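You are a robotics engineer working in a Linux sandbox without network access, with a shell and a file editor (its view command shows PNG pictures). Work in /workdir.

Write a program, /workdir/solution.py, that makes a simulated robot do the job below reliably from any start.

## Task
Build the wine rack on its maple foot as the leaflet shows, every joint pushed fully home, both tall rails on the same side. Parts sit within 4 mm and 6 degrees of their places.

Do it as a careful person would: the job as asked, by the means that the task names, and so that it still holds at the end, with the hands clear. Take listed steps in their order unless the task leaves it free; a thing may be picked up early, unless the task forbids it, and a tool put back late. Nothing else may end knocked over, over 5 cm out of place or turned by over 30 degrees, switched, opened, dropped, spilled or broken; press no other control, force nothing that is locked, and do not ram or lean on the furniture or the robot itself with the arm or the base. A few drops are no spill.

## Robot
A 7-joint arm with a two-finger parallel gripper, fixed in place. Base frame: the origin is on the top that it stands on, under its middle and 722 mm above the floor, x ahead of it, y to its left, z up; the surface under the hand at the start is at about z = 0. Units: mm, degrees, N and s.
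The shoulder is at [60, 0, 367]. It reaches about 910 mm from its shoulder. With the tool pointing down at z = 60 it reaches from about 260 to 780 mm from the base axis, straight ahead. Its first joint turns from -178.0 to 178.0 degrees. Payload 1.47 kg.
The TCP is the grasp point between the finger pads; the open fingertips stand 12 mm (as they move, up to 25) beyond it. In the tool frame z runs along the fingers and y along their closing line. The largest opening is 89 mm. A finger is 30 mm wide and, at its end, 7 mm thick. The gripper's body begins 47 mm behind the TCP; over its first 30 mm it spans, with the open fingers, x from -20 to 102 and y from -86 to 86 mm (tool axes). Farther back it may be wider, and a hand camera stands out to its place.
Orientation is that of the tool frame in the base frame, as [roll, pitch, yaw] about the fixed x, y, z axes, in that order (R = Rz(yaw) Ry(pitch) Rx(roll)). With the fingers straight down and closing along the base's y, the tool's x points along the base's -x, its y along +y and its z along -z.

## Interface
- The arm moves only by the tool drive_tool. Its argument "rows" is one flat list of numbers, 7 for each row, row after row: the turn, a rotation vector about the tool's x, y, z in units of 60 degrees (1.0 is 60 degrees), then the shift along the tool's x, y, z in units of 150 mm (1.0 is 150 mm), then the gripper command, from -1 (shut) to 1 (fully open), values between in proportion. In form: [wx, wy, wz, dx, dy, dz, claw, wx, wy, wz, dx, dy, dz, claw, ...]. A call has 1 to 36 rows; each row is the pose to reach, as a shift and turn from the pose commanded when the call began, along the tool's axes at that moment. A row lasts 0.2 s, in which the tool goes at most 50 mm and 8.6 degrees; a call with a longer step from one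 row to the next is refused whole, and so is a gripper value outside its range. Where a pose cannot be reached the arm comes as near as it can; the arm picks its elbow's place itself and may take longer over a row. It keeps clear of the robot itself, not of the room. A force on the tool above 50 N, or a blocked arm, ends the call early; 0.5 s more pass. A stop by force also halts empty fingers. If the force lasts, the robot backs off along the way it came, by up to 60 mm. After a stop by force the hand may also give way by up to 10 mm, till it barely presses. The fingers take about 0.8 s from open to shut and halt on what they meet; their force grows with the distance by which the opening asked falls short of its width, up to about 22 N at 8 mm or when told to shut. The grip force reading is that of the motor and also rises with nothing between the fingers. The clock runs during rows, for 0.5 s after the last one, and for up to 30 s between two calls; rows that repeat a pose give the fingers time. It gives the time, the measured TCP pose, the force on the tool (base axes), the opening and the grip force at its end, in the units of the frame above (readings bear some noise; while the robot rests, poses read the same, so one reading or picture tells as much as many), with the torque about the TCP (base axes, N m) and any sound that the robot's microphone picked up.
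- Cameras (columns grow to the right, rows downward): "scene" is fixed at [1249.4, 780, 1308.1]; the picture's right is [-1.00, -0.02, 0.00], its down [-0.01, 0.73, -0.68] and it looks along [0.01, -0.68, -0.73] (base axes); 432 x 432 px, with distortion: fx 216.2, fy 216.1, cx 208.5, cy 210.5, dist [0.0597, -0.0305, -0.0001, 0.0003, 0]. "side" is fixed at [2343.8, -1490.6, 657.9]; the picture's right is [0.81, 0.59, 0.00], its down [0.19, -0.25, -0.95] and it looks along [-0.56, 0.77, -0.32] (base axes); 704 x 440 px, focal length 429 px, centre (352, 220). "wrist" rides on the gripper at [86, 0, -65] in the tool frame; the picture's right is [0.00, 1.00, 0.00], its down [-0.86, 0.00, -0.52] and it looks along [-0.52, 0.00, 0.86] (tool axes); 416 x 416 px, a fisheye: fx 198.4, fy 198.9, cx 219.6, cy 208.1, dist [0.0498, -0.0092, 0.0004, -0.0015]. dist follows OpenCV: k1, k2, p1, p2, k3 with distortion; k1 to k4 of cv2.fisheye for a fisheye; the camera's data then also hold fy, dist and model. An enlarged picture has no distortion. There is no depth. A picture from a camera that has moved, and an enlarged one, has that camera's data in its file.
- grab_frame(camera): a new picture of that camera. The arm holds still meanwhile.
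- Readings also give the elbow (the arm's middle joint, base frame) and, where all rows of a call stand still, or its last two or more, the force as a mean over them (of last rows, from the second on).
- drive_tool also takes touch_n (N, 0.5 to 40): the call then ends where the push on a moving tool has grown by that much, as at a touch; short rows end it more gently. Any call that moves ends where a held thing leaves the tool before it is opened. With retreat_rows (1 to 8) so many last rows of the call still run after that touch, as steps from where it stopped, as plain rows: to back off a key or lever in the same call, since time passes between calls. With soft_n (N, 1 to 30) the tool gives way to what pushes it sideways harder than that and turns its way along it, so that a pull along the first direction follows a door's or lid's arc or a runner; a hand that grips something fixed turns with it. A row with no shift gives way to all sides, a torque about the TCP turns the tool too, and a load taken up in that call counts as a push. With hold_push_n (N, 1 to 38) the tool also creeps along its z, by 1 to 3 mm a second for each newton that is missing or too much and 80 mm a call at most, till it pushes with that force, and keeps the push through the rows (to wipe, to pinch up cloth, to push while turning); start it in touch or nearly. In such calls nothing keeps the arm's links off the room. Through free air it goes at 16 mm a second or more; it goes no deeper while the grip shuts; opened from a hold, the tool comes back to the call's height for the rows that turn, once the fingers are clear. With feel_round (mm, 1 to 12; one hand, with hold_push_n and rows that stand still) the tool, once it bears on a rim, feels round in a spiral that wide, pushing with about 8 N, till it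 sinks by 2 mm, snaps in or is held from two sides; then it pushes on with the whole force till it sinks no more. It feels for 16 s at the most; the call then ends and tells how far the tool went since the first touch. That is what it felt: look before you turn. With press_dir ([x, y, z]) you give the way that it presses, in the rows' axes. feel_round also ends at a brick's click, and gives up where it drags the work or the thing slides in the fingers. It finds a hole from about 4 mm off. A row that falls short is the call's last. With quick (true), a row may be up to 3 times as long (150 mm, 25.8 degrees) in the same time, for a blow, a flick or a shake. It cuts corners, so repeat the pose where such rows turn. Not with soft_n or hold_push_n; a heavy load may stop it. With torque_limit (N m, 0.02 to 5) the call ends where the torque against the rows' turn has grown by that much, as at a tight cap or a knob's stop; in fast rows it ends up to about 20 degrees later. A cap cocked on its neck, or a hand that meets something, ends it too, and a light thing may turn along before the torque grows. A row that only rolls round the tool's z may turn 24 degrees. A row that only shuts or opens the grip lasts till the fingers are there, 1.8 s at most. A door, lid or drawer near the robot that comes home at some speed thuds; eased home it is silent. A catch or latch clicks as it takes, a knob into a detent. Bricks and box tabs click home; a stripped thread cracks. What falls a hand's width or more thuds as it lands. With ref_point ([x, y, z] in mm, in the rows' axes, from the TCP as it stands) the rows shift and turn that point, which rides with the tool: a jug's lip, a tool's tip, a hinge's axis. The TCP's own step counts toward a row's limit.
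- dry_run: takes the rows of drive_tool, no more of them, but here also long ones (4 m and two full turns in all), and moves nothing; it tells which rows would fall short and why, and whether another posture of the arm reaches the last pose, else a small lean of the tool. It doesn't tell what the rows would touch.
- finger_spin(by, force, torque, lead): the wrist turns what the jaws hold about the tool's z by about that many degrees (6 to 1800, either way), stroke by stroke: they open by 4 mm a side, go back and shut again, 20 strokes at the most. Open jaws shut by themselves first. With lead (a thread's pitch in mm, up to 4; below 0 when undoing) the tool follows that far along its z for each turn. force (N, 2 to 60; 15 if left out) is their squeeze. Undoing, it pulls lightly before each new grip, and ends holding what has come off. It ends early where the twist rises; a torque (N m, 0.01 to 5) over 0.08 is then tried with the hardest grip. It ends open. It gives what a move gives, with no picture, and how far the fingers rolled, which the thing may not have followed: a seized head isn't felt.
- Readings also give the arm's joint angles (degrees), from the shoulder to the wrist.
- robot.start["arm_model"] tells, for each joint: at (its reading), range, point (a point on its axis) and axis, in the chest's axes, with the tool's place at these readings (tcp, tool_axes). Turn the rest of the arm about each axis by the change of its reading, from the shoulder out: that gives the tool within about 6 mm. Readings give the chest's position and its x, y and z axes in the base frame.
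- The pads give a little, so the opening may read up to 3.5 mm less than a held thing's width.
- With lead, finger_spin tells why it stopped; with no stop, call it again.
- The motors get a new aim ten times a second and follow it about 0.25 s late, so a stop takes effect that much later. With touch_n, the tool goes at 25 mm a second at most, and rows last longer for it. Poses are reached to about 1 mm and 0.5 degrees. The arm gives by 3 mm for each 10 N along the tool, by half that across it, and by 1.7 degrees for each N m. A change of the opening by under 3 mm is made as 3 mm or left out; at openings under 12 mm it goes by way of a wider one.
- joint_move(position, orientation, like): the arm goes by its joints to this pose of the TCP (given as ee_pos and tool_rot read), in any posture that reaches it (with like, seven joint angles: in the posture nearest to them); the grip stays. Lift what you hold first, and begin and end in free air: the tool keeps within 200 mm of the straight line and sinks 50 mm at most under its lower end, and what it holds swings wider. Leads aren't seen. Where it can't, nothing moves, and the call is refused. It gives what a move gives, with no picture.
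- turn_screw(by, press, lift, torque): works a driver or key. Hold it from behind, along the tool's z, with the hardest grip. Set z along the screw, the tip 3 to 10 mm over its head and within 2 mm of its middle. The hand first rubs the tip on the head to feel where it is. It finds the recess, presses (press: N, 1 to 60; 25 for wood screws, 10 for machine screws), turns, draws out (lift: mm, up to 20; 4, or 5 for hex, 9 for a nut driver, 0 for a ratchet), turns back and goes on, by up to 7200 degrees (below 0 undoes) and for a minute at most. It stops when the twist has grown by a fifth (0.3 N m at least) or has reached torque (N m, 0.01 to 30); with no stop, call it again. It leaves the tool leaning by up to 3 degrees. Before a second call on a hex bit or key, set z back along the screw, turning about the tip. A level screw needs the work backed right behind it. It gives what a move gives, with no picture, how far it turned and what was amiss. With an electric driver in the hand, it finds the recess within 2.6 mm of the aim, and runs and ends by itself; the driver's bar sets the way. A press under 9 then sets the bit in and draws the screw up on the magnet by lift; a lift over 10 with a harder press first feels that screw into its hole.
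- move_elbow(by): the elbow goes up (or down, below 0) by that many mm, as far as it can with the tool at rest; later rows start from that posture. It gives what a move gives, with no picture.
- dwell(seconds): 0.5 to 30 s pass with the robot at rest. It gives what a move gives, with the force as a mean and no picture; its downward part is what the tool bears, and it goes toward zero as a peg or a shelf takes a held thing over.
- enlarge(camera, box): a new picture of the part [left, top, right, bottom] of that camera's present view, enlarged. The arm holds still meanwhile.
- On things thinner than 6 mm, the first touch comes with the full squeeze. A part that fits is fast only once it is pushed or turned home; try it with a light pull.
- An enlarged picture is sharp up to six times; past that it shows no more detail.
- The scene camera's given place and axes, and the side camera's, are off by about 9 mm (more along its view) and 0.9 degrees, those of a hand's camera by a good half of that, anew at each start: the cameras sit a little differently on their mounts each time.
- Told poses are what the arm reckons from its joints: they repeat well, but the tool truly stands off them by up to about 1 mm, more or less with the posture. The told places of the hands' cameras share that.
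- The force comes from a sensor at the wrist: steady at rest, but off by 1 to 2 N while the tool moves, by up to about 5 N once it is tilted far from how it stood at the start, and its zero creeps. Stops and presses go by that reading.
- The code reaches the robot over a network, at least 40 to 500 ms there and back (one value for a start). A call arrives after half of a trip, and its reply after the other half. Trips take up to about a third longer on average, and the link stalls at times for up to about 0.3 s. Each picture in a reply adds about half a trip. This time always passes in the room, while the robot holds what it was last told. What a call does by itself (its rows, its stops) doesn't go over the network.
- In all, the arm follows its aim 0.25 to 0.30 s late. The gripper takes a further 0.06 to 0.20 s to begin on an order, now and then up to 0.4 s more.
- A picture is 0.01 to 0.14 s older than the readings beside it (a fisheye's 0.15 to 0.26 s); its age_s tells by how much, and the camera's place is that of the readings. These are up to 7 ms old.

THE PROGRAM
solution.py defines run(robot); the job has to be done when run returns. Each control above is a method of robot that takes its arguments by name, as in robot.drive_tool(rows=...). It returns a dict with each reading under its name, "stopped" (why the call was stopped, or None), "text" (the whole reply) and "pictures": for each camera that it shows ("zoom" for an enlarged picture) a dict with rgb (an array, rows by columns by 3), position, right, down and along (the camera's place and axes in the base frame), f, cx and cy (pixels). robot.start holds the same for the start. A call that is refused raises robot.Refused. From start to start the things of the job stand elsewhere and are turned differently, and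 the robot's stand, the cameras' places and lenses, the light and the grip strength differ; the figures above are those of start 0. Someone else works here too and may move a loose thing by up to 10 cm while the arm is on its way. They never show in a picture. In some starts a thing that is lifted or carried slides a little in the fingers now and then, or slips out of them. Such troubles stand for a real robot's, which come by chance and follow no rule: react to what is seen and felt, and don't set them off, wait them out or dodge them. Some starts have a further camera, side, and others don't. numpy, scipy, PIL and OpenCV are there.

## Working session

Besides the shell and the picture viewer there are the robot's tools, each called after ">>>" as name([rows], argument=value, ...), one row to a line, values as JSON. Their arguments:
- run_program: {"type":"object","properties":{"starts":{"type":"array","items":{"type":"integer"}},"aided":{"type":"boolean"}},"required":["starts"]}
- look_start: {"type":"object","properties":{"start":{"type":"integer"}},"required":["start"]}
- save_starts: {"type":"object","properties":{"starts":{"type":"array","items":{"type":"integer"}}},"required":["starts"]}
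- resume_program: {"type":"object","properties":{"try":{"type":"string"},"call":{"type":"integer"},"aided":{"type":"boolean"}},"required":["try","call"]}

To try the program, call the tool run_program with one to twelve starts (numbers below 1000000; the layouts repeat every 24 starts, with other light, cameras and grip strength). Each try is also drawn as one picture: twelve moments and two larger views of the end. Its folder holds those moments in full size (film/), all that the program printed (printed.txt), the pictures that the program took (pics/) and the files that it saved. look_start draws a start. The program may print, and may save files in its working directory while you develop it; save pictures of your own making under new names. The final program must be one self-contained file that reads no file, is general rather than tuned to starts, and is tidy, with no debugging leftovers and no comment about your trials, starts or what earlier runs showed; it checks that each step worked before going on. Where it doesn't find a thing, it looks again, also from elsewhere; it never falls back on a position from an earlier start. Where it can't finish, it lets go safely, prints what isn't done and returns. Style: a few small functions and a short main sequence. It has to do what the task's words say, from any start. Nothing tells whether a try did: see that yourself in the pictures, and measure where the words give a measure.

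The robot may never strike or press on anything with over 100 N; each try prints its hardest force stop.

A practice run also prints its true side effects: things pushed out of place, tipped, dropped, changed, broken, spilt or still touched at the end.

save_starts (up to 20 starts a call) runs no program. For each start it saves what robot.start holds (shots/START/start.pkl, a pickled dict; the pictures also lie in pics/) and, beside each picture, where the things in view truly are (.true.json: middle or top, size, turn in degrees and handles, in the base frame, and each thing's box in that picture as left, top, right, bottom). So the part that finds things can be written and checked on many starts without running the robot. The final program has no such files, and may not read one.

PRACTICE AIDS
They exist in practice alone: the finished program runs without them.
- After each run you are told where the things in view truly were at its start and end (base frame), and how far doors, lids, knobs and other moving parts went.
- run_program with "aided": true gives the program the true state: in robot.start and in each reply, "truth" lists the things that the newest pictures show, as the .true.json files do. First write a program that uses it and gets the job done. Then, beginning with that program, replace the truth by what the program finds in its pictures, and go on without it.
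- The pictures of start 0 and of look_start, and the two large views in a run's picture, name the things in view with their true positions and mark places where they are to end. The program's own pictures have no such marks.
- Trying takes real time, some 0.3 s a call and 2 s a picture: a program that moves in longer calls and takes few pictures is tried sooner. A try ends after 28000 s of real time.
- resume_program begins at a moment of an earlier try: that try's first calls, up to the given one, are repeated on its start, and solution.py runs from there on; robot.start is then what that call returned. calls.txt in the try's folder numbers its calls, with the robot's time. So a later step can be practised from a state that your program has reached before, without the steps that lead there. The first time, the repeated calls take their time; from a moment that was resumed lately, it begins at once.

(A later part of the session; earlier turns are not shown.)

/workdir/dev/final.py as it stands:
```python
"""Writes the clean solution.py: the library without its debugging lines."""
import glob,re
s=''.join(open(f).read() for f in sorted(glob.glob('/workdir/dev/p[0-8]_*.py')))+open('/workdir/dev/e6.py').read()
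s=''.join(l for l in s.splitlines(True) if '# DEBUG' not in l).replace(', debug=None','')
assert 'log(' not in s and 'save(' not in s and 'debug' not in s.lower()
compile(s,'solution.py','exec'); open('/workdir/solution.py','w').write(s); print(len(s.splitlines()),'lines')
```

```bash
cd /workdir && sed -n 1130,1753p solution.py
```

```text
    """A place in the rack, given by points on the parts in other slots."""

    def __init__(self, shape, *anchors):
        self.shape, self.anchors, self.part = shape, anchors, None

    @property
    def seat(self):
        points = [apply(slot.part.pose, point) for slot, point in self.anchors]
        return frame(np.mean(points, 0), heading(points[-1] - points[0]))


def leaflet_steps(foot):
    """The slots of each of the leaflet's steps. The tall rails go on the side away from the robot."""
    base = Slot(FOOT)
    base.part = foot
    sides, ends = ((TALL, RAIL_X), (LOW, -RAIL_X)), (-BAR_Y, BAR_Y)
    lower = [Slot(shape, *((base, [x, y, 0]) for y in ends)) for shape, x in sides]
    posts = [Slot(POST, (base, [x, y, 10])) for x in (POST_X, -POST_X) for y in ends]
    runners = [Slot(RUNNER, *((base, [x, y, STOREY]) for x in (-POST_X, POST_X))) for y in ends]
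    upper = [Slot(shape, *((runner, [x, 0, 0]) for runner in runners)) for shape, x in sides]
    finials = [Slot(FINIAL, (runner, [x, 0, 26])) for x in (POST_X, -POST_X) for runner in runners]
    return [lower, posts, runners, upper, finials]


def entries(shape):
    """Ways into a seat, as poses relative to it. A rail leans, dips one edge into its notches until it rests on their
    rims, is brought up against their walls and straightens there; the other parts are led in by their chamfers."""
    if shape not in (TALL, LOW):
        return [[frame(Z * (ENTRY[shape] + 5))]]

    def dipped(side, roll, gap, depth):
        return frame([0, side * 6.3, 26], roll=-side * roll) @ frame([0, -side * (6 + gap), -13 - depth])
    stages = [(LEAN, 4.5, 2.5), *np.linspace((LEAN, -3.5, 2.3), (0, -4, 2.8), 9), (0, -4, 5), (0, 0.3, 8)]
    return [[raised(dipped(side, *stages[0]), 22)] + [dipped(side, *stage) for stage in stages] for side in (1, -1)]


def pinch(x, low, pitch=0, roll=0, width=0):
    """The tool in a part's frame: it closes along y at x, with the lowest corner of its pads at the height low."""
    tool, tip = frame(roll=roll) @ downward([0, 0, 0], 0, pitch), fingertip(width)
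    spot = apply(tool, [-np.clip(pitch / 3, -7, 7), 0, tip - 8])
    corners = apply(tool, [[side * PAD_HALF, 0, tip] for side in (-1, 1)])
    return shifted(tool, [x - spot[0], -spot[1], low - corners[:, 2].min()])


def side_pinch(low, pitch):
    """A pinch from the side of a finial, with the pads just short of the ground that it lies on."""
    tilt = np.radians(abs(pitch))
    return pinch(np.sign(pitch) * (FINIAL.radius - 2.5 - 22 * np.cos(tilt) - 8 * np.sin(tilt)), low, pitch)


def twins(bench, shape, pose, grip):
    """The tool poses at which a grip holds a part alike, those that turn the wrist least first."""
    def strain(tool):
        return abs(wrap(heading(tool[:3, 1]) + 90 - bearing)) + 500 * abs(tool[2, 1]) * shape.turned
    bearing = heading(pose[:3, 3] - bench.hand.arm.shoulder)
    tools = [pose @ frame(yaw=yaw) @ grip for yaw in range(0, 360, 15 if shape.turned else 180)]
    return sorted((tool for tool in tools if tool[2, 2] < 0.2), key=strain)


def hold_by(bench, part, grip, width):
    return Hold(twins(bench, part.shape, part.pose, grip), grip, width)


def rail_holds(bench, part, rolls, depths, places):
    """Holds on a rail's faces. The tool may be rolled against them; the pads then turn the rail square."""
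    for roll, depth, (x, pitch) in product(rolls, depths, places):
        tools = twins(bench, part.shape, part.pose, pinch(x, part.shape.height - depth, pitch, roll))
        yield Hold(tools, pinch(x, part.shape.height - depth, pitch), 12 + max(abs(roll) - 10, 0) * 0.6)


def quarter_turns(part):
    """How often a board has rolled over from upright."""
    return round(heading(part.pose[2, [2, 1]]) / 90)


def across_holds(bench, part, lows, places, pitches):
    """Holds from above on a part that lies on its side or on its back."""
    shape = part.shape
    turn = frame(pitch=90) if shape.turned else frame(roll=-90 * quarter_turns(part))
    _, width, depth = np.ptp(shape.skin @ turn[:3, :3], axis=0)
    for low, pitch, x, yaw in product(lows, pitches, places, (0, 180)):
        grip = frame(shape.centre) @ turn @ frame(yaw=yaw) @ pinch(x, low - depth / 2, pitch, 0, width)
        yield hold_by(bench, part, grip, width)


def firm_holds(bench, part):
    """Holds with which a part can be fitted, the best first."""
    shape = part.shape
    if shape is POST:
        if not part.upright:
            yield from across_holds(bench, part, (2.5, 5), (0, 20, -20), (45, -45, 30, -30, 15, -15, 0))
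        yield from (hold_by(bench, part, pinch(0, 115, pitch), 10) for pitch in (0, -15, 15, -30, 30, -45, 45))
    elif shape is FINIAL and part.upright:
        for x, pitch in product((0, 6, -6), (0, -10, 15, -20, 25, -30, 35, 45)):
            yield hold_by(bench, part, pinch(x, 3, pitch), 24)
    elif shape is FINIAL:
        yield from (hold_by(bench, part, side_pinch(3.5, pitch), 24) for pitch in (70, 80, 90, -70, -80, -90, 60, -60))
    elif shape is RUNNER:
        for low, x, pitch in product((4, 14, 17), (0, 25, -25), (0, -15, 15, -30, 30)):
            yield hold_by(bench, part, pinch(x, low, pitch), 24)
    elif part.upright:
        rolls = (0, 6, -6, 11, -11, 16.5, -16.5, 19, -19)
        yield from rail_holds(bench, part, rolls[:5], (36, 28), ((0, 0), (0, 15), (0, -15), (0, 35), (-42, 35)))
        yield from rail_holds(bench, part, rolls, (20, 14), ((42, 0), (-42, 0), (-42, 32)))
    else:
        yield from rail_holds(bench, part, (0, 15, -15, 30, -30, 45, -45), (22,), product((42, -42), (0, 30, -30)))


def rough_holds(bench, part):
    """Holds that will do to move a part aside as it is: a board by an end, a finial by its dome or as it lies."""
    if part.upright:
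        if part.shape in (TALL, LOW):
            yield from rail_holds(bench, part, (0, 5, -5, 9, -9), (22,), product((42, -42, 132, -132), (0, 15, 32)))
        yield from firm_holds(bench, part)
        for x, pitch in product((55, -55, 90, -90), (0, -15, 15, -30, 30)) if part.shape is RUNNER else ():
            yield hold_by(bench, part, pinch(x, 4, pitch), 24)
        for pitch in (0, -10, 15, -20, 25, -30, 35, 45) if part.shape is FINIAL else ():
            yield hold_by(bench, part, pinch(0, 14.5, pitch), 24)
    elif part.shape is FINIAL:
        body = apply(part.pose, FINIAL.surface[0].reshape(-1, 3))
        for (low, yaw), pitch in product(((3, 0), (7, 7.5)), (0, -10, -20, -25, -30, 15, 30, 40, 50)):
            for tool in twins(bench, FINIAL, frame(part.middle - Z * FINIAL.radius, yaw), pinch(0, low, pitch)):
                yield Hold([tool], inverse(part.pose) @ tool, 2 * np.abs((body - part.middle) @ tool[:3, 1]).max())
    else:
        places = (0, 25, -25, 50, -50) if part.shape in (POST, RUNNER) else (42, -42)
        yield from across_holds(bench, part, (2.5, 4.5, 7), places, (0, 15, -15, 30, -30))


def room_for(bench, part, width, poses):
    """The widest of some openings with which the hand is free at all the poses, and a swing of the elbow with which
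    the arm reaches them; or None."""
    obstacles, arm = bench.obstacles(part), bench.hand.arm

    def free(points, margin):
        return all(clear(apply(pose, points), obstacles, margin) for pose in poses)
    margins = {round(width) + more: margin for more, margin in ((16, 2), (10, 2), (6, 2), (4, 1))}
    openings = (opening for opening, margin in margins.items() if free(finger_skin(opening), margin))
    swings = (swing for swing in bench.swings if all(arm.posture(pose, swing) is not None for pose in poses))
    return next(zip(openings, swings), None) if free(BODY_SKIN, 7) else None


def lift_off(tool, back):
    return [raised(tool, LIFT), raised(backed(tool, back - LIFT), LIFT)]


def way_in(bench, part, hold):
    """How the hand can take a part with a hold and lift it from under nothing, or None."""
    above = boxes_of(other for other in bench.parts if other.middle[2] > part.middle[2])
    for back, tool in product(BACKS, hold.tools):
        lifted = lift_off(tool, back)
        room = room_for(bench, part, hold.width, [backed(tool, back), tool, *lifted])
        if room and all(clear(apply(pose @ inverse(hold.grip), part.shape.skin), above, 0.5) for pose in lifted):
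            return Access(tool, room[0], back, room[1], None)
    return None


def way_out(bench, part, hold, goals, ways):
    """How the hand can bring a part to one of the goals by one of the ways, and leave it there, or None."""
    for goal in goals:
        for back, tool, entry in product(BACKS, twins(bench, part.shape, goal, hold.grip), ways):
            poses = [raised(tool, HOVER[part.shape]), backed(tool, back), tool]
            poses += [tool @ inverse(hold.grip) @ pose @ hold.grip for pose in entry[:2]]
            if room := room_for(bench, part, hold.width, poses):
                return Access(tool, room[0], back, room[1], entry)
    return None


def routes_exist(bench, part, hold, taking, leaving):
    """Whether the hand can get to a part, and from there to the part's goal."""
    laden, posture = copy(bench), bench.hand.arm.posture
    laden.held, laden.in_hand = part, inverse(hold.grip)
    near = posture(backed(taking.tool, taking.back), taking.swing)
    lifted = posture(lift_off(taking.tool, taking.back)[1], taking.swing)
    hover = posture(raised(leaving.tool, HOVER[part.shape]), leaving.swing)
    return bench.route(bench.hand.joints, near, taking.opening) and laden.route(lifted, hover, hold.width)


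def plans(bench, part, holds, goals, ways=([],)):
    """The holds with which a part can be brought to one of the goals, each with its way in and out."""
    for hold in holds if goals else ():
        taking = way_in(bench, part, hold)
        leaving = taking and way_out(bench, part, hold, goals, ways)
        if leaving and routes_exist(bench, part, hold, taking, leaving):
            yield part, hold, taking, leaving


def free_spots(bench, part, lift=0, roll=0, pitch=0):
    """Poses on the board for a part that is turned so, away from the rack and from where it is; the best first."""
    shape, shoulder, spots = part.shape, bench.hand.arm.shoulder, []
    rest, obstacles = centred(shape, 0 * Z, roll, pitch), bench.others(part) + moved_boxes(bench.foot.pose, [RACK])
    if shape is POST and not pitch:
        holes = [bench.site @ frame(hole) for hole in POST_HOLES]
        return [hole for hole in holes if clear(apply(hole, POST.skin), obstacles, 10)]
    if abs(rest[2, 2] - part.pose[2, 2]) < 0.2 and part is not bench.held:
        obstacles += part.boxes
    rest = raised(rest, lift - apply(rest, shape.skin)[:, 2].min())
    holders, side = moved_boxes(bench.site, HOLDERS), apply(inverse(bench.site), part.middle)[1]
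    yaws = (0, 45, -45, 90, -90) if pitch else (0,) if shape.turned else (0, 90, 180, -90)
    for x, y, yaw in product(range(-30, 121, 30), range(-335, 340, 14), yaws):
        at = apply(bench.site, [x, y, 0])
        spot = frame(at, yaw + heading(at - shoulder if shape.turned else bench.site[:3, 0])) @ rest
        points = apply(spot, shape.skin)
        if bench.floor(points).all() and clear(points, holders, 30 if shape is FINIAL else 1 if lift else 5):
            room, across = distances(points, obstacles, 60).min(), shape.turned and y * side < 0
            if room > 12:
                spots.append((abs(length((at - shoulder)[:2]) - 450) / 10 + abs(yaw) / 50 + 25 * across - room, spot))
    return [spot for _, spot in sorted(spots, key=lambda scored: scored[0])[:30]]


def lying_spots(bench, part):
    """Free spots for a part that stays on its side; a board is let go a little above them, clear of the holders."""
    if part.shape.turned:
        return free_spots(bench, part, pitch=90)
    return free_spots(bench, part, 11.5, 90 * abs(quarter_turns(part)))


def perches(bench, part, slot):
    """Poses in which a rail lies flat across the bars of its slot, where it can be taken by its faces and fitted."""
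    later, spots = copy(bench), []
    for y, yaw, roll in product((0, 20, -20, 40, -40, 60, -60), (0, 15, -15), (90, -90)):
        middle = np.r_[bench.foot.pose[:2, 3], slot.seat[2, 3] + 33] + y * slot.seat[:3, 1]
        perched = Part(part.shape, centred(part.shape, middle, roll, 0, heading(slot.seat[:3, 0]) + yaw))
        later.parts = [perched if other is part else other for other in bench.parts]
        if len(spots) < 4 and clear(perched.skin + 5 * Z, bench.others(part), 5):
            if any(plans(later, perched, firm_holds(later, perched), [slot.seat], entries(part.shape))):
                spots.append(perched.pose)
    return spots


def plans_aside(bench, part):
    """Plans that put a part down at a free spot: upright or nearer to it if that can be done, or else as it lies."""
    shape, turns = part.shape, quarter_turns(part)
    if part.upright:
        yield from plans(bench, part, rough_holds(bench, part), free_spots(bench, part))
        return
    if shape is FINIAL:  # the pads reach a little below its base
        tipping = (hold_by(bench, part, side_pinch(-2, pitch), 24) for pitch in (60, 50, 65))
        yield from plans(bench, part, tipping, free_spots(bench, part, 5))
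    if shape is RUNNER and turns:  # let go on its edge, it falls onto the next face
        shallow = across_holds(bench, part, (13,), (0, 25, -25), (0, 15, -15, 30, -30))
        yield from plans(bench, part, shallow, free_spots(bench, part, 6, 90 * abs(turns) - 55))
    if not shape.turned:
        yield from plans(bench, part, firm_holds(bench, part), free_spots(bench, part))
    yield from plans(bench, part, rough_holds(bench, part), lying_spots(bench, part))


def plans_to_fit(bench, slots):
    """Plans that fill one of the slots. A part that has fallen over gets the first choice of them.
    From a shallow hold an upper rail could droop into the rack, so that is left until something else has been tried."""
    shape, far_side = slots[0].shape, apply(bench.site, 200 * X)
    wary = shape in (TALL, LOW) and slots[0].seat[2, 3] > STOREY and not (bench.parked or bench.setbacks)
    for part in sorted(bench.loose(shape), key=lambda part: (part.upright, length(part.middle - far_side))):
        strays = boxes_of(other for other in bench.loose(*KIT) if other is not part)
        seats = [slot.seat for slot in slots if clear(apply(slot.seat, shape.skin), strays, 1)]
        holds = (hold for hold in firm_holds(bench, part) if not wary or hold.grip[2, 3] < shape.height + 2)
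        yield from plans(bench, part, holds, seats, entries(shape))


def plans_to_clear(bench, slots):
    """Plans that move a wanted part to a handier place, or else a part that is close to it or to its seat."""
    slot, wanted = slots[0], bench.loose(slots[0].shape)
    if slot.shape in (TALL, LOW) and wanted and not any(part.upright for part in wanted):
        yield from plans(bench, wanted[0], rough_holds(bench, wanted[0]), perches(bench, wanted[0], slot))
    crowded = moved_boxes(slot.seat, slot.shape.boxes) + boxes_of(wanted)
< truncated lines 265-285 >
...ch, part, shift) < 0.6 * awkwardness(bench, part, 0 * Z)]


def plans_to_drag(bench, slots):
    """Plans that draw a wanted part out of an awkward spot, or a part away from it, under the shut fingers."""
    wanted, flat = boxes_of(bench.loose(slots[0].shape)), (p for p in bench.loose(*KIT) if np.ptp(p.skin[:, 2]) < 45)
    for part in (part for part in flat if not clear(part.skin, wanted, 15)):
        for shift, pitch, turn in product(easing_shifts(bench, part), (0, 20, -20, 35, -35), (0, 180, 90, -90)):
            tool = frame([*part.middle[:2], part.skin[:, 2].max()], heading(shift) + turn) @ pinch(0, 0, pitch)
            ends = [tool, shifted(tool, shift)]
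            if room := room_for(bench, part, 0, ends + [backed(end, BACKS[0]) for end in ends]):
                yield part, *ends, room[1]


def plans_ahead(bench, slots):
    """Plans that move those parts away, before the posts go in, which the finished rack would shut in."""
    later, finished = copy(bench), Part(FINISHED, bench.foot.pose)
    for part in bench.loose(FINIAL, TALL, LOW) if slots[0].shape in (POST, RUNNER) else ():
        later.parts, near = [part, finished], not clear(part.skin, finished.boxes, 150)
        if near and not any(way_in(later, part, hold) for hold in rough_holds(later, part)):
            yield from plans_aside(bench, part)


# ---------------------------------------------------------------- taking a part and fitting it

SEARCH = ((0, 0), (-2, 0), (2, 0), (-1, 2), (-1, -2), (1, 2), (1, -2), (-4, 0), (4, 0))  # where a seat is tried
PATIENCE = 11  # setbacks in a row


def features(part):
    """Groups of points that enlarged pictures of a part should take in."""
    points = part.shape.skin
    if part.shape.turned or (part.shape is RUNNER and part.fitted):
        return [apply(part.pose, points)]
    along = points[:, int(part.shape is FOOT)]
    return [apply(part.pose, points[side * along > 0.55 * along.max()]) for side in (-1, 1)]


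def look_at(bench, *parts):
    bench.hand.rest()
    return [bench.eye.close(points) for part in parts for points in features(part)]


def inspect(bench, part):
    """Measures a loose part from where the hand is. Tells whether it is near to how it was thought to be."""
    shape, before, views, others = part.shape, part.pose, look_at(bench, part), bench.others(part)
    pose, support, _ = best_fit(shape, [before], views, others)
    if shape is FINIAL and (support < 0.8 or not part.upright):
        pose, support, _ = best_fit(shape, [before, *guesses(bench, shape, part.middle)], views, others)
    if support < 0.62:
        raise Trouble(f"a {shape.name} is not where it was")
    part.pose = settled(bench, shape, pose) @ frame(yaw=-between(before, pose)[5]) if shape.turned else pose
    return length(pose[:3, 3] - before[:3, 3]) < 6 and pose[:3, 2] @ before[:3, 2] > 0.985


def check_grip(bench):
    if bench.hand.width < 5:
        raise Trouble(f"a {bench.held.shape.name} is not in the fingers")


def pull_up(hand, idle):
    """Lifts what the fingers hold; where it sticks, by a steady pull that yields sideways. Tells whether it came."""
    start = hand.aim[2, 3]
    hand.move(raised(hand.aim, LIFT), touch_n=10, rest=2)
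    for _ in range(70):
        pull, risen = hand.force - idle, hand.pose[2, 3] - start
        if risen > LIFT - 4 and length(pull) < 6:
            return True
        if risen > LIFT + 25:
            break
        step = np.minimum((pull + 15 * Z) * [0.15, 0.15, 0.45], [4, 4, hand.pose[2, 3] + 10 - hand.aim[2, 3]])
        hand.move(shifted(hand.aim, step), pace=4, rest=2)
    return False


def take(bench, part, hold, taking):
    """Takes a part and lifts it. Tells whether it did, or whether a close look calls for another plan."""
    hand, on_part = bench.hand, inverse(part.pose) @ taking.tool
    hand.grip(taking.opening)
    bench.travel(backed(taking.tool, taking.back), swings=[taking.swing])
    if not inspect(bench, part):
        return False
    tool = part.pose @ on_part
    hand.move(backed(tool, taking.back - 5))
    if hand.move(tool, touch_n=6) and length(between(tool, hand.pose)[:3]) > 3:
        hand.move(backed(tool, taking.back))
        raise Trouble(f"the fingers met something on their way to a {part.shape.name}")
    idle = hand.force
    hand.grip(0)
    if not pull_up(hand, idle):
        hand.move(tool, touch_n=6)
        hand.grip(taking.opening)
        hand.move(backed(hand.aim, taking.back))
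        raise Trouble(f"a {part.shape.name} is caught where it stands")
    bench.held, bench.in_hand, bench.hold = part, inverse(hold.grip), hold
    free, high = lift_off(tool, taking.back)
    hand.move(free, pace=12)
    if not (part.shape.turned and bench.pass_by(shifted(high, bench.inward(high[:3, 3])))):
        hand.move(high, pace=12)
    check_grip(bench)
    return True


def measure_load(bench, views):
    """Finds how the held part sits in the fingers; it may have slid down or turned between the pads."""
    part, flat = bench.held, 0.3 * (not bench.held.shape.turned)
    pivot = apply(inverse(bench.in_hand), [0, 0, fingertip(0) - 10])
    fit = refine(part.shape, part.pose, views, [1, 1, 1, 0.2, 0.1, flat], pivot=pivot)
    tilts = np.array([0, -1, 1, -2, 2]) * (12 if part.shape is FINIAL else 3)
    poses = [raised(part.pose, -drop) @ frame(pivot, pitch=tilt) @ frame(-pivot)
             for drop, tilt in product(range(0, 25, 4), tilts)]
    slid = max((refine(part.shape, pose, views, [2, 1, 3, 0.2, 3, flat], pivot=pivot) for pose in poses),
               key=lambda fit: fit.evidence)
    pose, support, _ = slid if slid.support > fit.support + 0.06 else fit
    if support < 0.6:
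        bench.sag = HOVER[part.shape] - 12
        raise Trouble(f"a {part.shape.name} does not sit in the fingers as it should")
    part.pose, bench.in_hand = pose, inverse(bench.hand.pose) @ pose


def measure_supports(bench, supports, views):
    """Finds what the held part is to sit on; the rest of the rack goes with that."""
    seen = {}
    for below in supports:
        others = bench.others(below) + bench.held.boxes
        pose, support, _ = refine(below.shape, below.pose, views, [1.5, 1.5, 0.7, 0.1, 0.1, 0.5], others=others)
        if support > 0.6:
            seen[below] = pose
    if not seen:
        raise Trouble("the rack is not where it was")
    drift = np.mean([pose[:3, 3] - below.pose[:3, 3] for below, pose in seen.items()], 0) * [1, 1, 0]
    for part in bench.rack:
        part.pose = seen.get(part, shifted(part.pose, drift))


def measure(bench, slot):
    """Measures the held part and its seat in the same pictures. Gives the seat, turned as the part is."""
    check_grip(bench)
    part, supports = bench.held, list({anchor.part: None for anchor, _ in slot.anchors})
    part.pose = bench.hand.pose @ bench.in_hand
    views = look_at(bench, part, *supports)
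    measure_load(bench, views)
    measure_supports(bench, supports, views)
    turn = wrap(heading(part.pose[:3, 0]) - heading(slot.seat[:3, 0]))
    return slot.seat @ frame(yaw=turn if part.shape.turned else 180 * round(turn / 180))


def feel_down(hand, pose, beyond, force, pace=30):
    """Goes down through a pose until the push has grown by a force. Gives how far above the pose the tool ends."""
    hand.move(raised(pose, -beyond), pace=pace, touch_n=force)
    return hand.pose[2, 3] - pose[2, 3]


def engage(hand, shape, goal, stages):
    """Feels the held part into its seat through the stages of its entry. Gives the goal as felt; None after a miss."""
    if stages:
        high = feel_down(hand, stages[0], 12, 8)
        if high > 9:
            return None
        goal = raised(goal, high)
        hand.move(*(raised(pose, high) for pose in stages), touch_n=14)
    gap = feel_down(hand, goal, 3, 6, pace=1.5) if shape.turned else feel_down(hand, goal, 6, 9)
    return goal if gap < (4 if shape.turned else ENTRY[shape] - 5) else None


def lower_into(bench, seat, entry):
    """Lowers the held part into a seat and pushes it home, or lifts it after a miss. Tells whether it went in."""
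    hand, shape, grip = bench.hand, bench.held.shape, inverse(bench.in_hand)
    goal, above, *stages = (seat @ pose @ grip for pose in (np.eye(4), *entry))
    hand.move(above, pace=15, rest=1)
    if (goal := engage(hand, shape, goal, stages)) is None:
        hand.move(raised(hand.aim, above[2, 3] - hand.aim[2, 3]), pace=8)
        return False
    gap = feel_down(hand, goal, 11, 12)
    hand.move(raised(goal, gap))
    # A jammed board could take the rack along if it were drawn out; rocked between loose fingers, it drops in.
    if gap > 2.5 and not shape.turned:
        hand.grip(hand.width + 4)
        hand.move(*(hand.aim @ frame(side * Y) for side in (5, -5, 7, -7, 0)), pace=1.5)
    return True


def insert(bench, slot, leaving):
    hover = raised(leaving.tool, HOVER[slot.shape])
    bench.carry(hover, leaving.swing)
    for shift in SEARCH:
        seat = measure(bench, slot)
        if (seat @ inverse(bench.in_hand))[:3, 2] @ leaving.tool[:3, 2] < 0.99:
            raise Trouble(f"a {slot.shape.name} has turned in the fingers")
        if lower_into(bench, seat @ frame([*shift, 0]), leaving.entry):
            return
        bench.hand.move(hover, pace=15)
    raise Trouble(f"a {slot.shape.name} does not go in")


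def release(bench, leaving):
    hand, part = bench.hand, bench.held
    part.pose, bench.held = hand.pose @ bench.in_hand, None
    hand.grip(leaving.opening)
    hand.move(backed(hand.aim, leaving.back), pace=20)


def verify(bench, slot, part):
    """Looks whether a part sits in its slot. One that stands proud stays loose, to be fitted again."""
    if part.shape in (TALL, LOW):
        bench.travel(*bench.viewpoints(part.middle))
    seat, views = slot.seat, look_at(bench, part)
    slack = [1, 1, 2, 0.5, 1, 0.5 * (not part.shape.turned)]
    fits = [refine(part.shape, pose, views, slack, others=bench.others(part)) for pose in proud_poses(slot)]
    pose, support, _ = max(fits, key=lambda fit: fit.support + 0.1 * (fit is fits[0]))
    if support < 0.6:
        raise Trouble(f"a {part.shape.name} is not in its place")
    offset = np.abs(apply(pose, part.shape.skin) - apply(seat, part.shape.skin)).max()
    if offset < 3 and (support > 0.84 or part.shape is not FINIAL):
        part.pose, part.fitted, slot.part = seat, True, part
        bench.setbacks, bench.parked = 0, []
    else:
        part.pose, bench.setbacks = pose, bench.setbacks + 1


def set_down(bench, leaving):
    """Puts the held part down at a free spot, by touch."""
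    hand, part = bench.hand, bench.held
    bench.carry(raised(leaving.tool, HOVER[part.shape]), leaving.swing)
    check_grip(bench)
    hand.move(raised(leaving.tool, 30), pace=15)
    hand.move(raised(leaving.tool, -3), touch_n=4)
    release(bench, leaving)
    bench.parked.append(part.middle)


def assemble(bench, part, hold, taking, leaving):
    if take(bench, part, hold, taking):
        goal = leaving.tool @ bench.in_hand
        slot = min(bench.open_slots(), key=lambda slot: length(slot.seat[:3, 3] - goal[:3, 3]))
        insert(bench, slot, leaving)
        release(bench, leaving)
        verify(bench, slot, part)


def park(bench, part, hold, taking, leaving):
    if take(bench, part, hold, taking):
        set_down(bench, leaving)
        inspect(bench, part)


def drag(bench, part, start, end, swing):
    hand = bench.hand
    hand.grip(0)
    bench.travel(backed(start, BACKS[0]), swings=[swing])
    if hand.move(start, raised(start, -8), touch_n=4):
        hand.move(shifted(hand.aim, (end - start)[:3, 3]), pace=3, hold_push_n=5)
        hand.aim = hand.pose
    hand.move(backed(hand.aim, BACKS[0]), pace=8)
    bench.parked.append(part.middle)
    survey(bench)


def choose(bench):
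    """What to do next and its plan: fill an open slot, or make room for that. After setbacks it tries other grips."""
    shapes = [slot.shape for slot in bench.open_slots()]
    shape = min(shapes, key=lambda shape: any(part.upright for part in bench.loose(shape)))
    slots = [slot for slot in bench.open_slots() if slot.shape is shape]
    options = ((park, plans_ahead), (assemble, plans_to_fit), (park, plans_to_clear), (drag, plans_to_drag))
    for (action, planner), bench.swings in product(options, (SWINGS[:1], SWINGS)):
        if found := list(islice(planner(bench, slots), bench.setbacks // 2 + 1)):
            return action, found[-1]
    raise Trouble(f"no {shape.name} is to be had")


def advance(bench):
    action, plan = choose(bench)
    action(bench, *plan)


def empty_hand(bench):
    """Gets the hand clear, and puts down what it still holds."""
    bench.hand.rest()
    bench.held = bench.held if bench.hand.width > 5 else None
    bench.back_away()
    if bench.held:
        part, hold = bench.held, bench.hold._replace(grip=inverse(bench.in_hand))
        spots = free_spots(bench, part) + lying_spots(bench, part)
        leaving = way_out(bench, part, hold, [raised(spot, drop) for drop in (0, 5, 10, 20) for spot in spots], [[]])
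        if not leaving:
            raise Trouble(f"there is no place to put down a {part.shape.name}")
        set_down(bench, leaving)


def build(bench):
    """Fills the slots step by step. After any trouble it frees the hand and looks at everything anew."""
    in_doubt = True
    for _ in range(80):
        if not bench.open_slots() or bench.setbacks > PATIENCE or len(bench.parked) > 8:
            break
        try:
            if in_doubt:
                empty_hand(bench)
                survey(bench)
            in_doubt = False
            advance(bench)
        except Trouble as trouble:
            print("Trying again:", trouble)
            in_doubt, bench.setbacks = True, bench.setbacks + 1


def withdraw(bench):
    """Frees the hand and takes it well clear of the rack."""
    empty_hand(bench)
    bench.travel(*(pose for height in (150, 60) for pose in bench.viewpoints(apply(bench.site, height * Z))))


def let_go(bench):
    """Lowers what the hand holds until it rests on something, opens the fingers and draws them back."""
    hand = bench.hand
    if bench.held:
        hand.move(raised(hand.aim, -hand.aim[2, 3]), touch_n=4)
        hand.grip(hand.width + 12)
        hand.move(backed(hand.aim, BACKS[0]), touch_n=8)


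def report(bench):
    fitted = [part.shape for part in bench.rack]
    left = [f"{KIT[shape] - fitted.count(shape)} x {shape.name}" for shape in KIT if fitted.count(shape) < KIT[shape]]
    print("Not fitted: " + ", ".join(left) if left else "The rack is built.")


def run(robot):
    bench = Bench(robot)
    try:
        bench.set_site(find_foot(bench))
        unfold(bench)
        calibrate(bench)
        bench.steps = leaflet_steps(bench.foot)
        build(bench)
        withdraw(bench)
    except (Trouble, robot.Refused) as trouble:
        print("Giving up:", trouble)
        let_go(bench)
    report(bench)
```

```bash
cd /workdir && printf '\n\n' >> dev/p3_vision.py && python dev/final.py && grep -n -B3 -A2 "^# ------" solution.py | head -90 && md5sum solution.py && cp solution.py dev/old/final_099.py
```

```text
1755 lines
20-    """A step did not go as it should."""
21-
22-
23:# ---------------------------------------------------------------- geometry
24-
25-def frame(at=(0, 0, 0), yaw=0.0, pitch=0.0, roll=0.0):
--
139-    return behind
140-
141-
142:# ---------------------------------------------------------------- the robot
143-
144-PAD_HALF = 15
--
321-        return True
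322-
323-
324:# ---------------------------------------------------------------- the parts
325-# A part's origin is the middle of its underside, x runs along it and z is up.
326-# An edge is a set of rows: point, tangent, and the normals of the two faces that meet there.
--
465-    return [b for part in parts for b in part.boxes]
466-
467-
468:# ---------------------------------------------------------------- seeing
469-
470-CELL, VOXEL, SWELL = 2.5, 5, 0.25
--
677-            yield states[0, :3], states[0, 3:]
678-
679-
680:# ---------------------------------------------------------------- the bench, and getting about over it
681-
682-BOARD_TOP = 12
--
935-    bench.set_site(foot(fit.x))
936-
937-
938:# ---------------------------------------------------------------- finding the loose parts
939-
940-KIT = {TALL: 2, LOW: 2, RUNNER: 2, POST: 4, FINIAL: 4}
--
1116-    identify(bench, views)
1117-
1118-
1119:# ---------------------------------------------------------------- planning grips
1120-
1121-BACKS, LIFT, LEAN, EASY_REACH = (55, 35), 26, 16, 680
--
1436-            yield from plans_aside(bench, part)
1437-
1438-
1439:# ---------------------------------------------------------------- taking a part and fitting it
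1440-
1441-SEARCH = ((0, 0), (-2, 0), (2, 0), (-1, 2), (-1, -2), (1, 2), (1, -2), (-4, 0), (4, 0))  # where a seat is tried
51fe3f46e5da3efaa5669834b625f79c  solution.py
```

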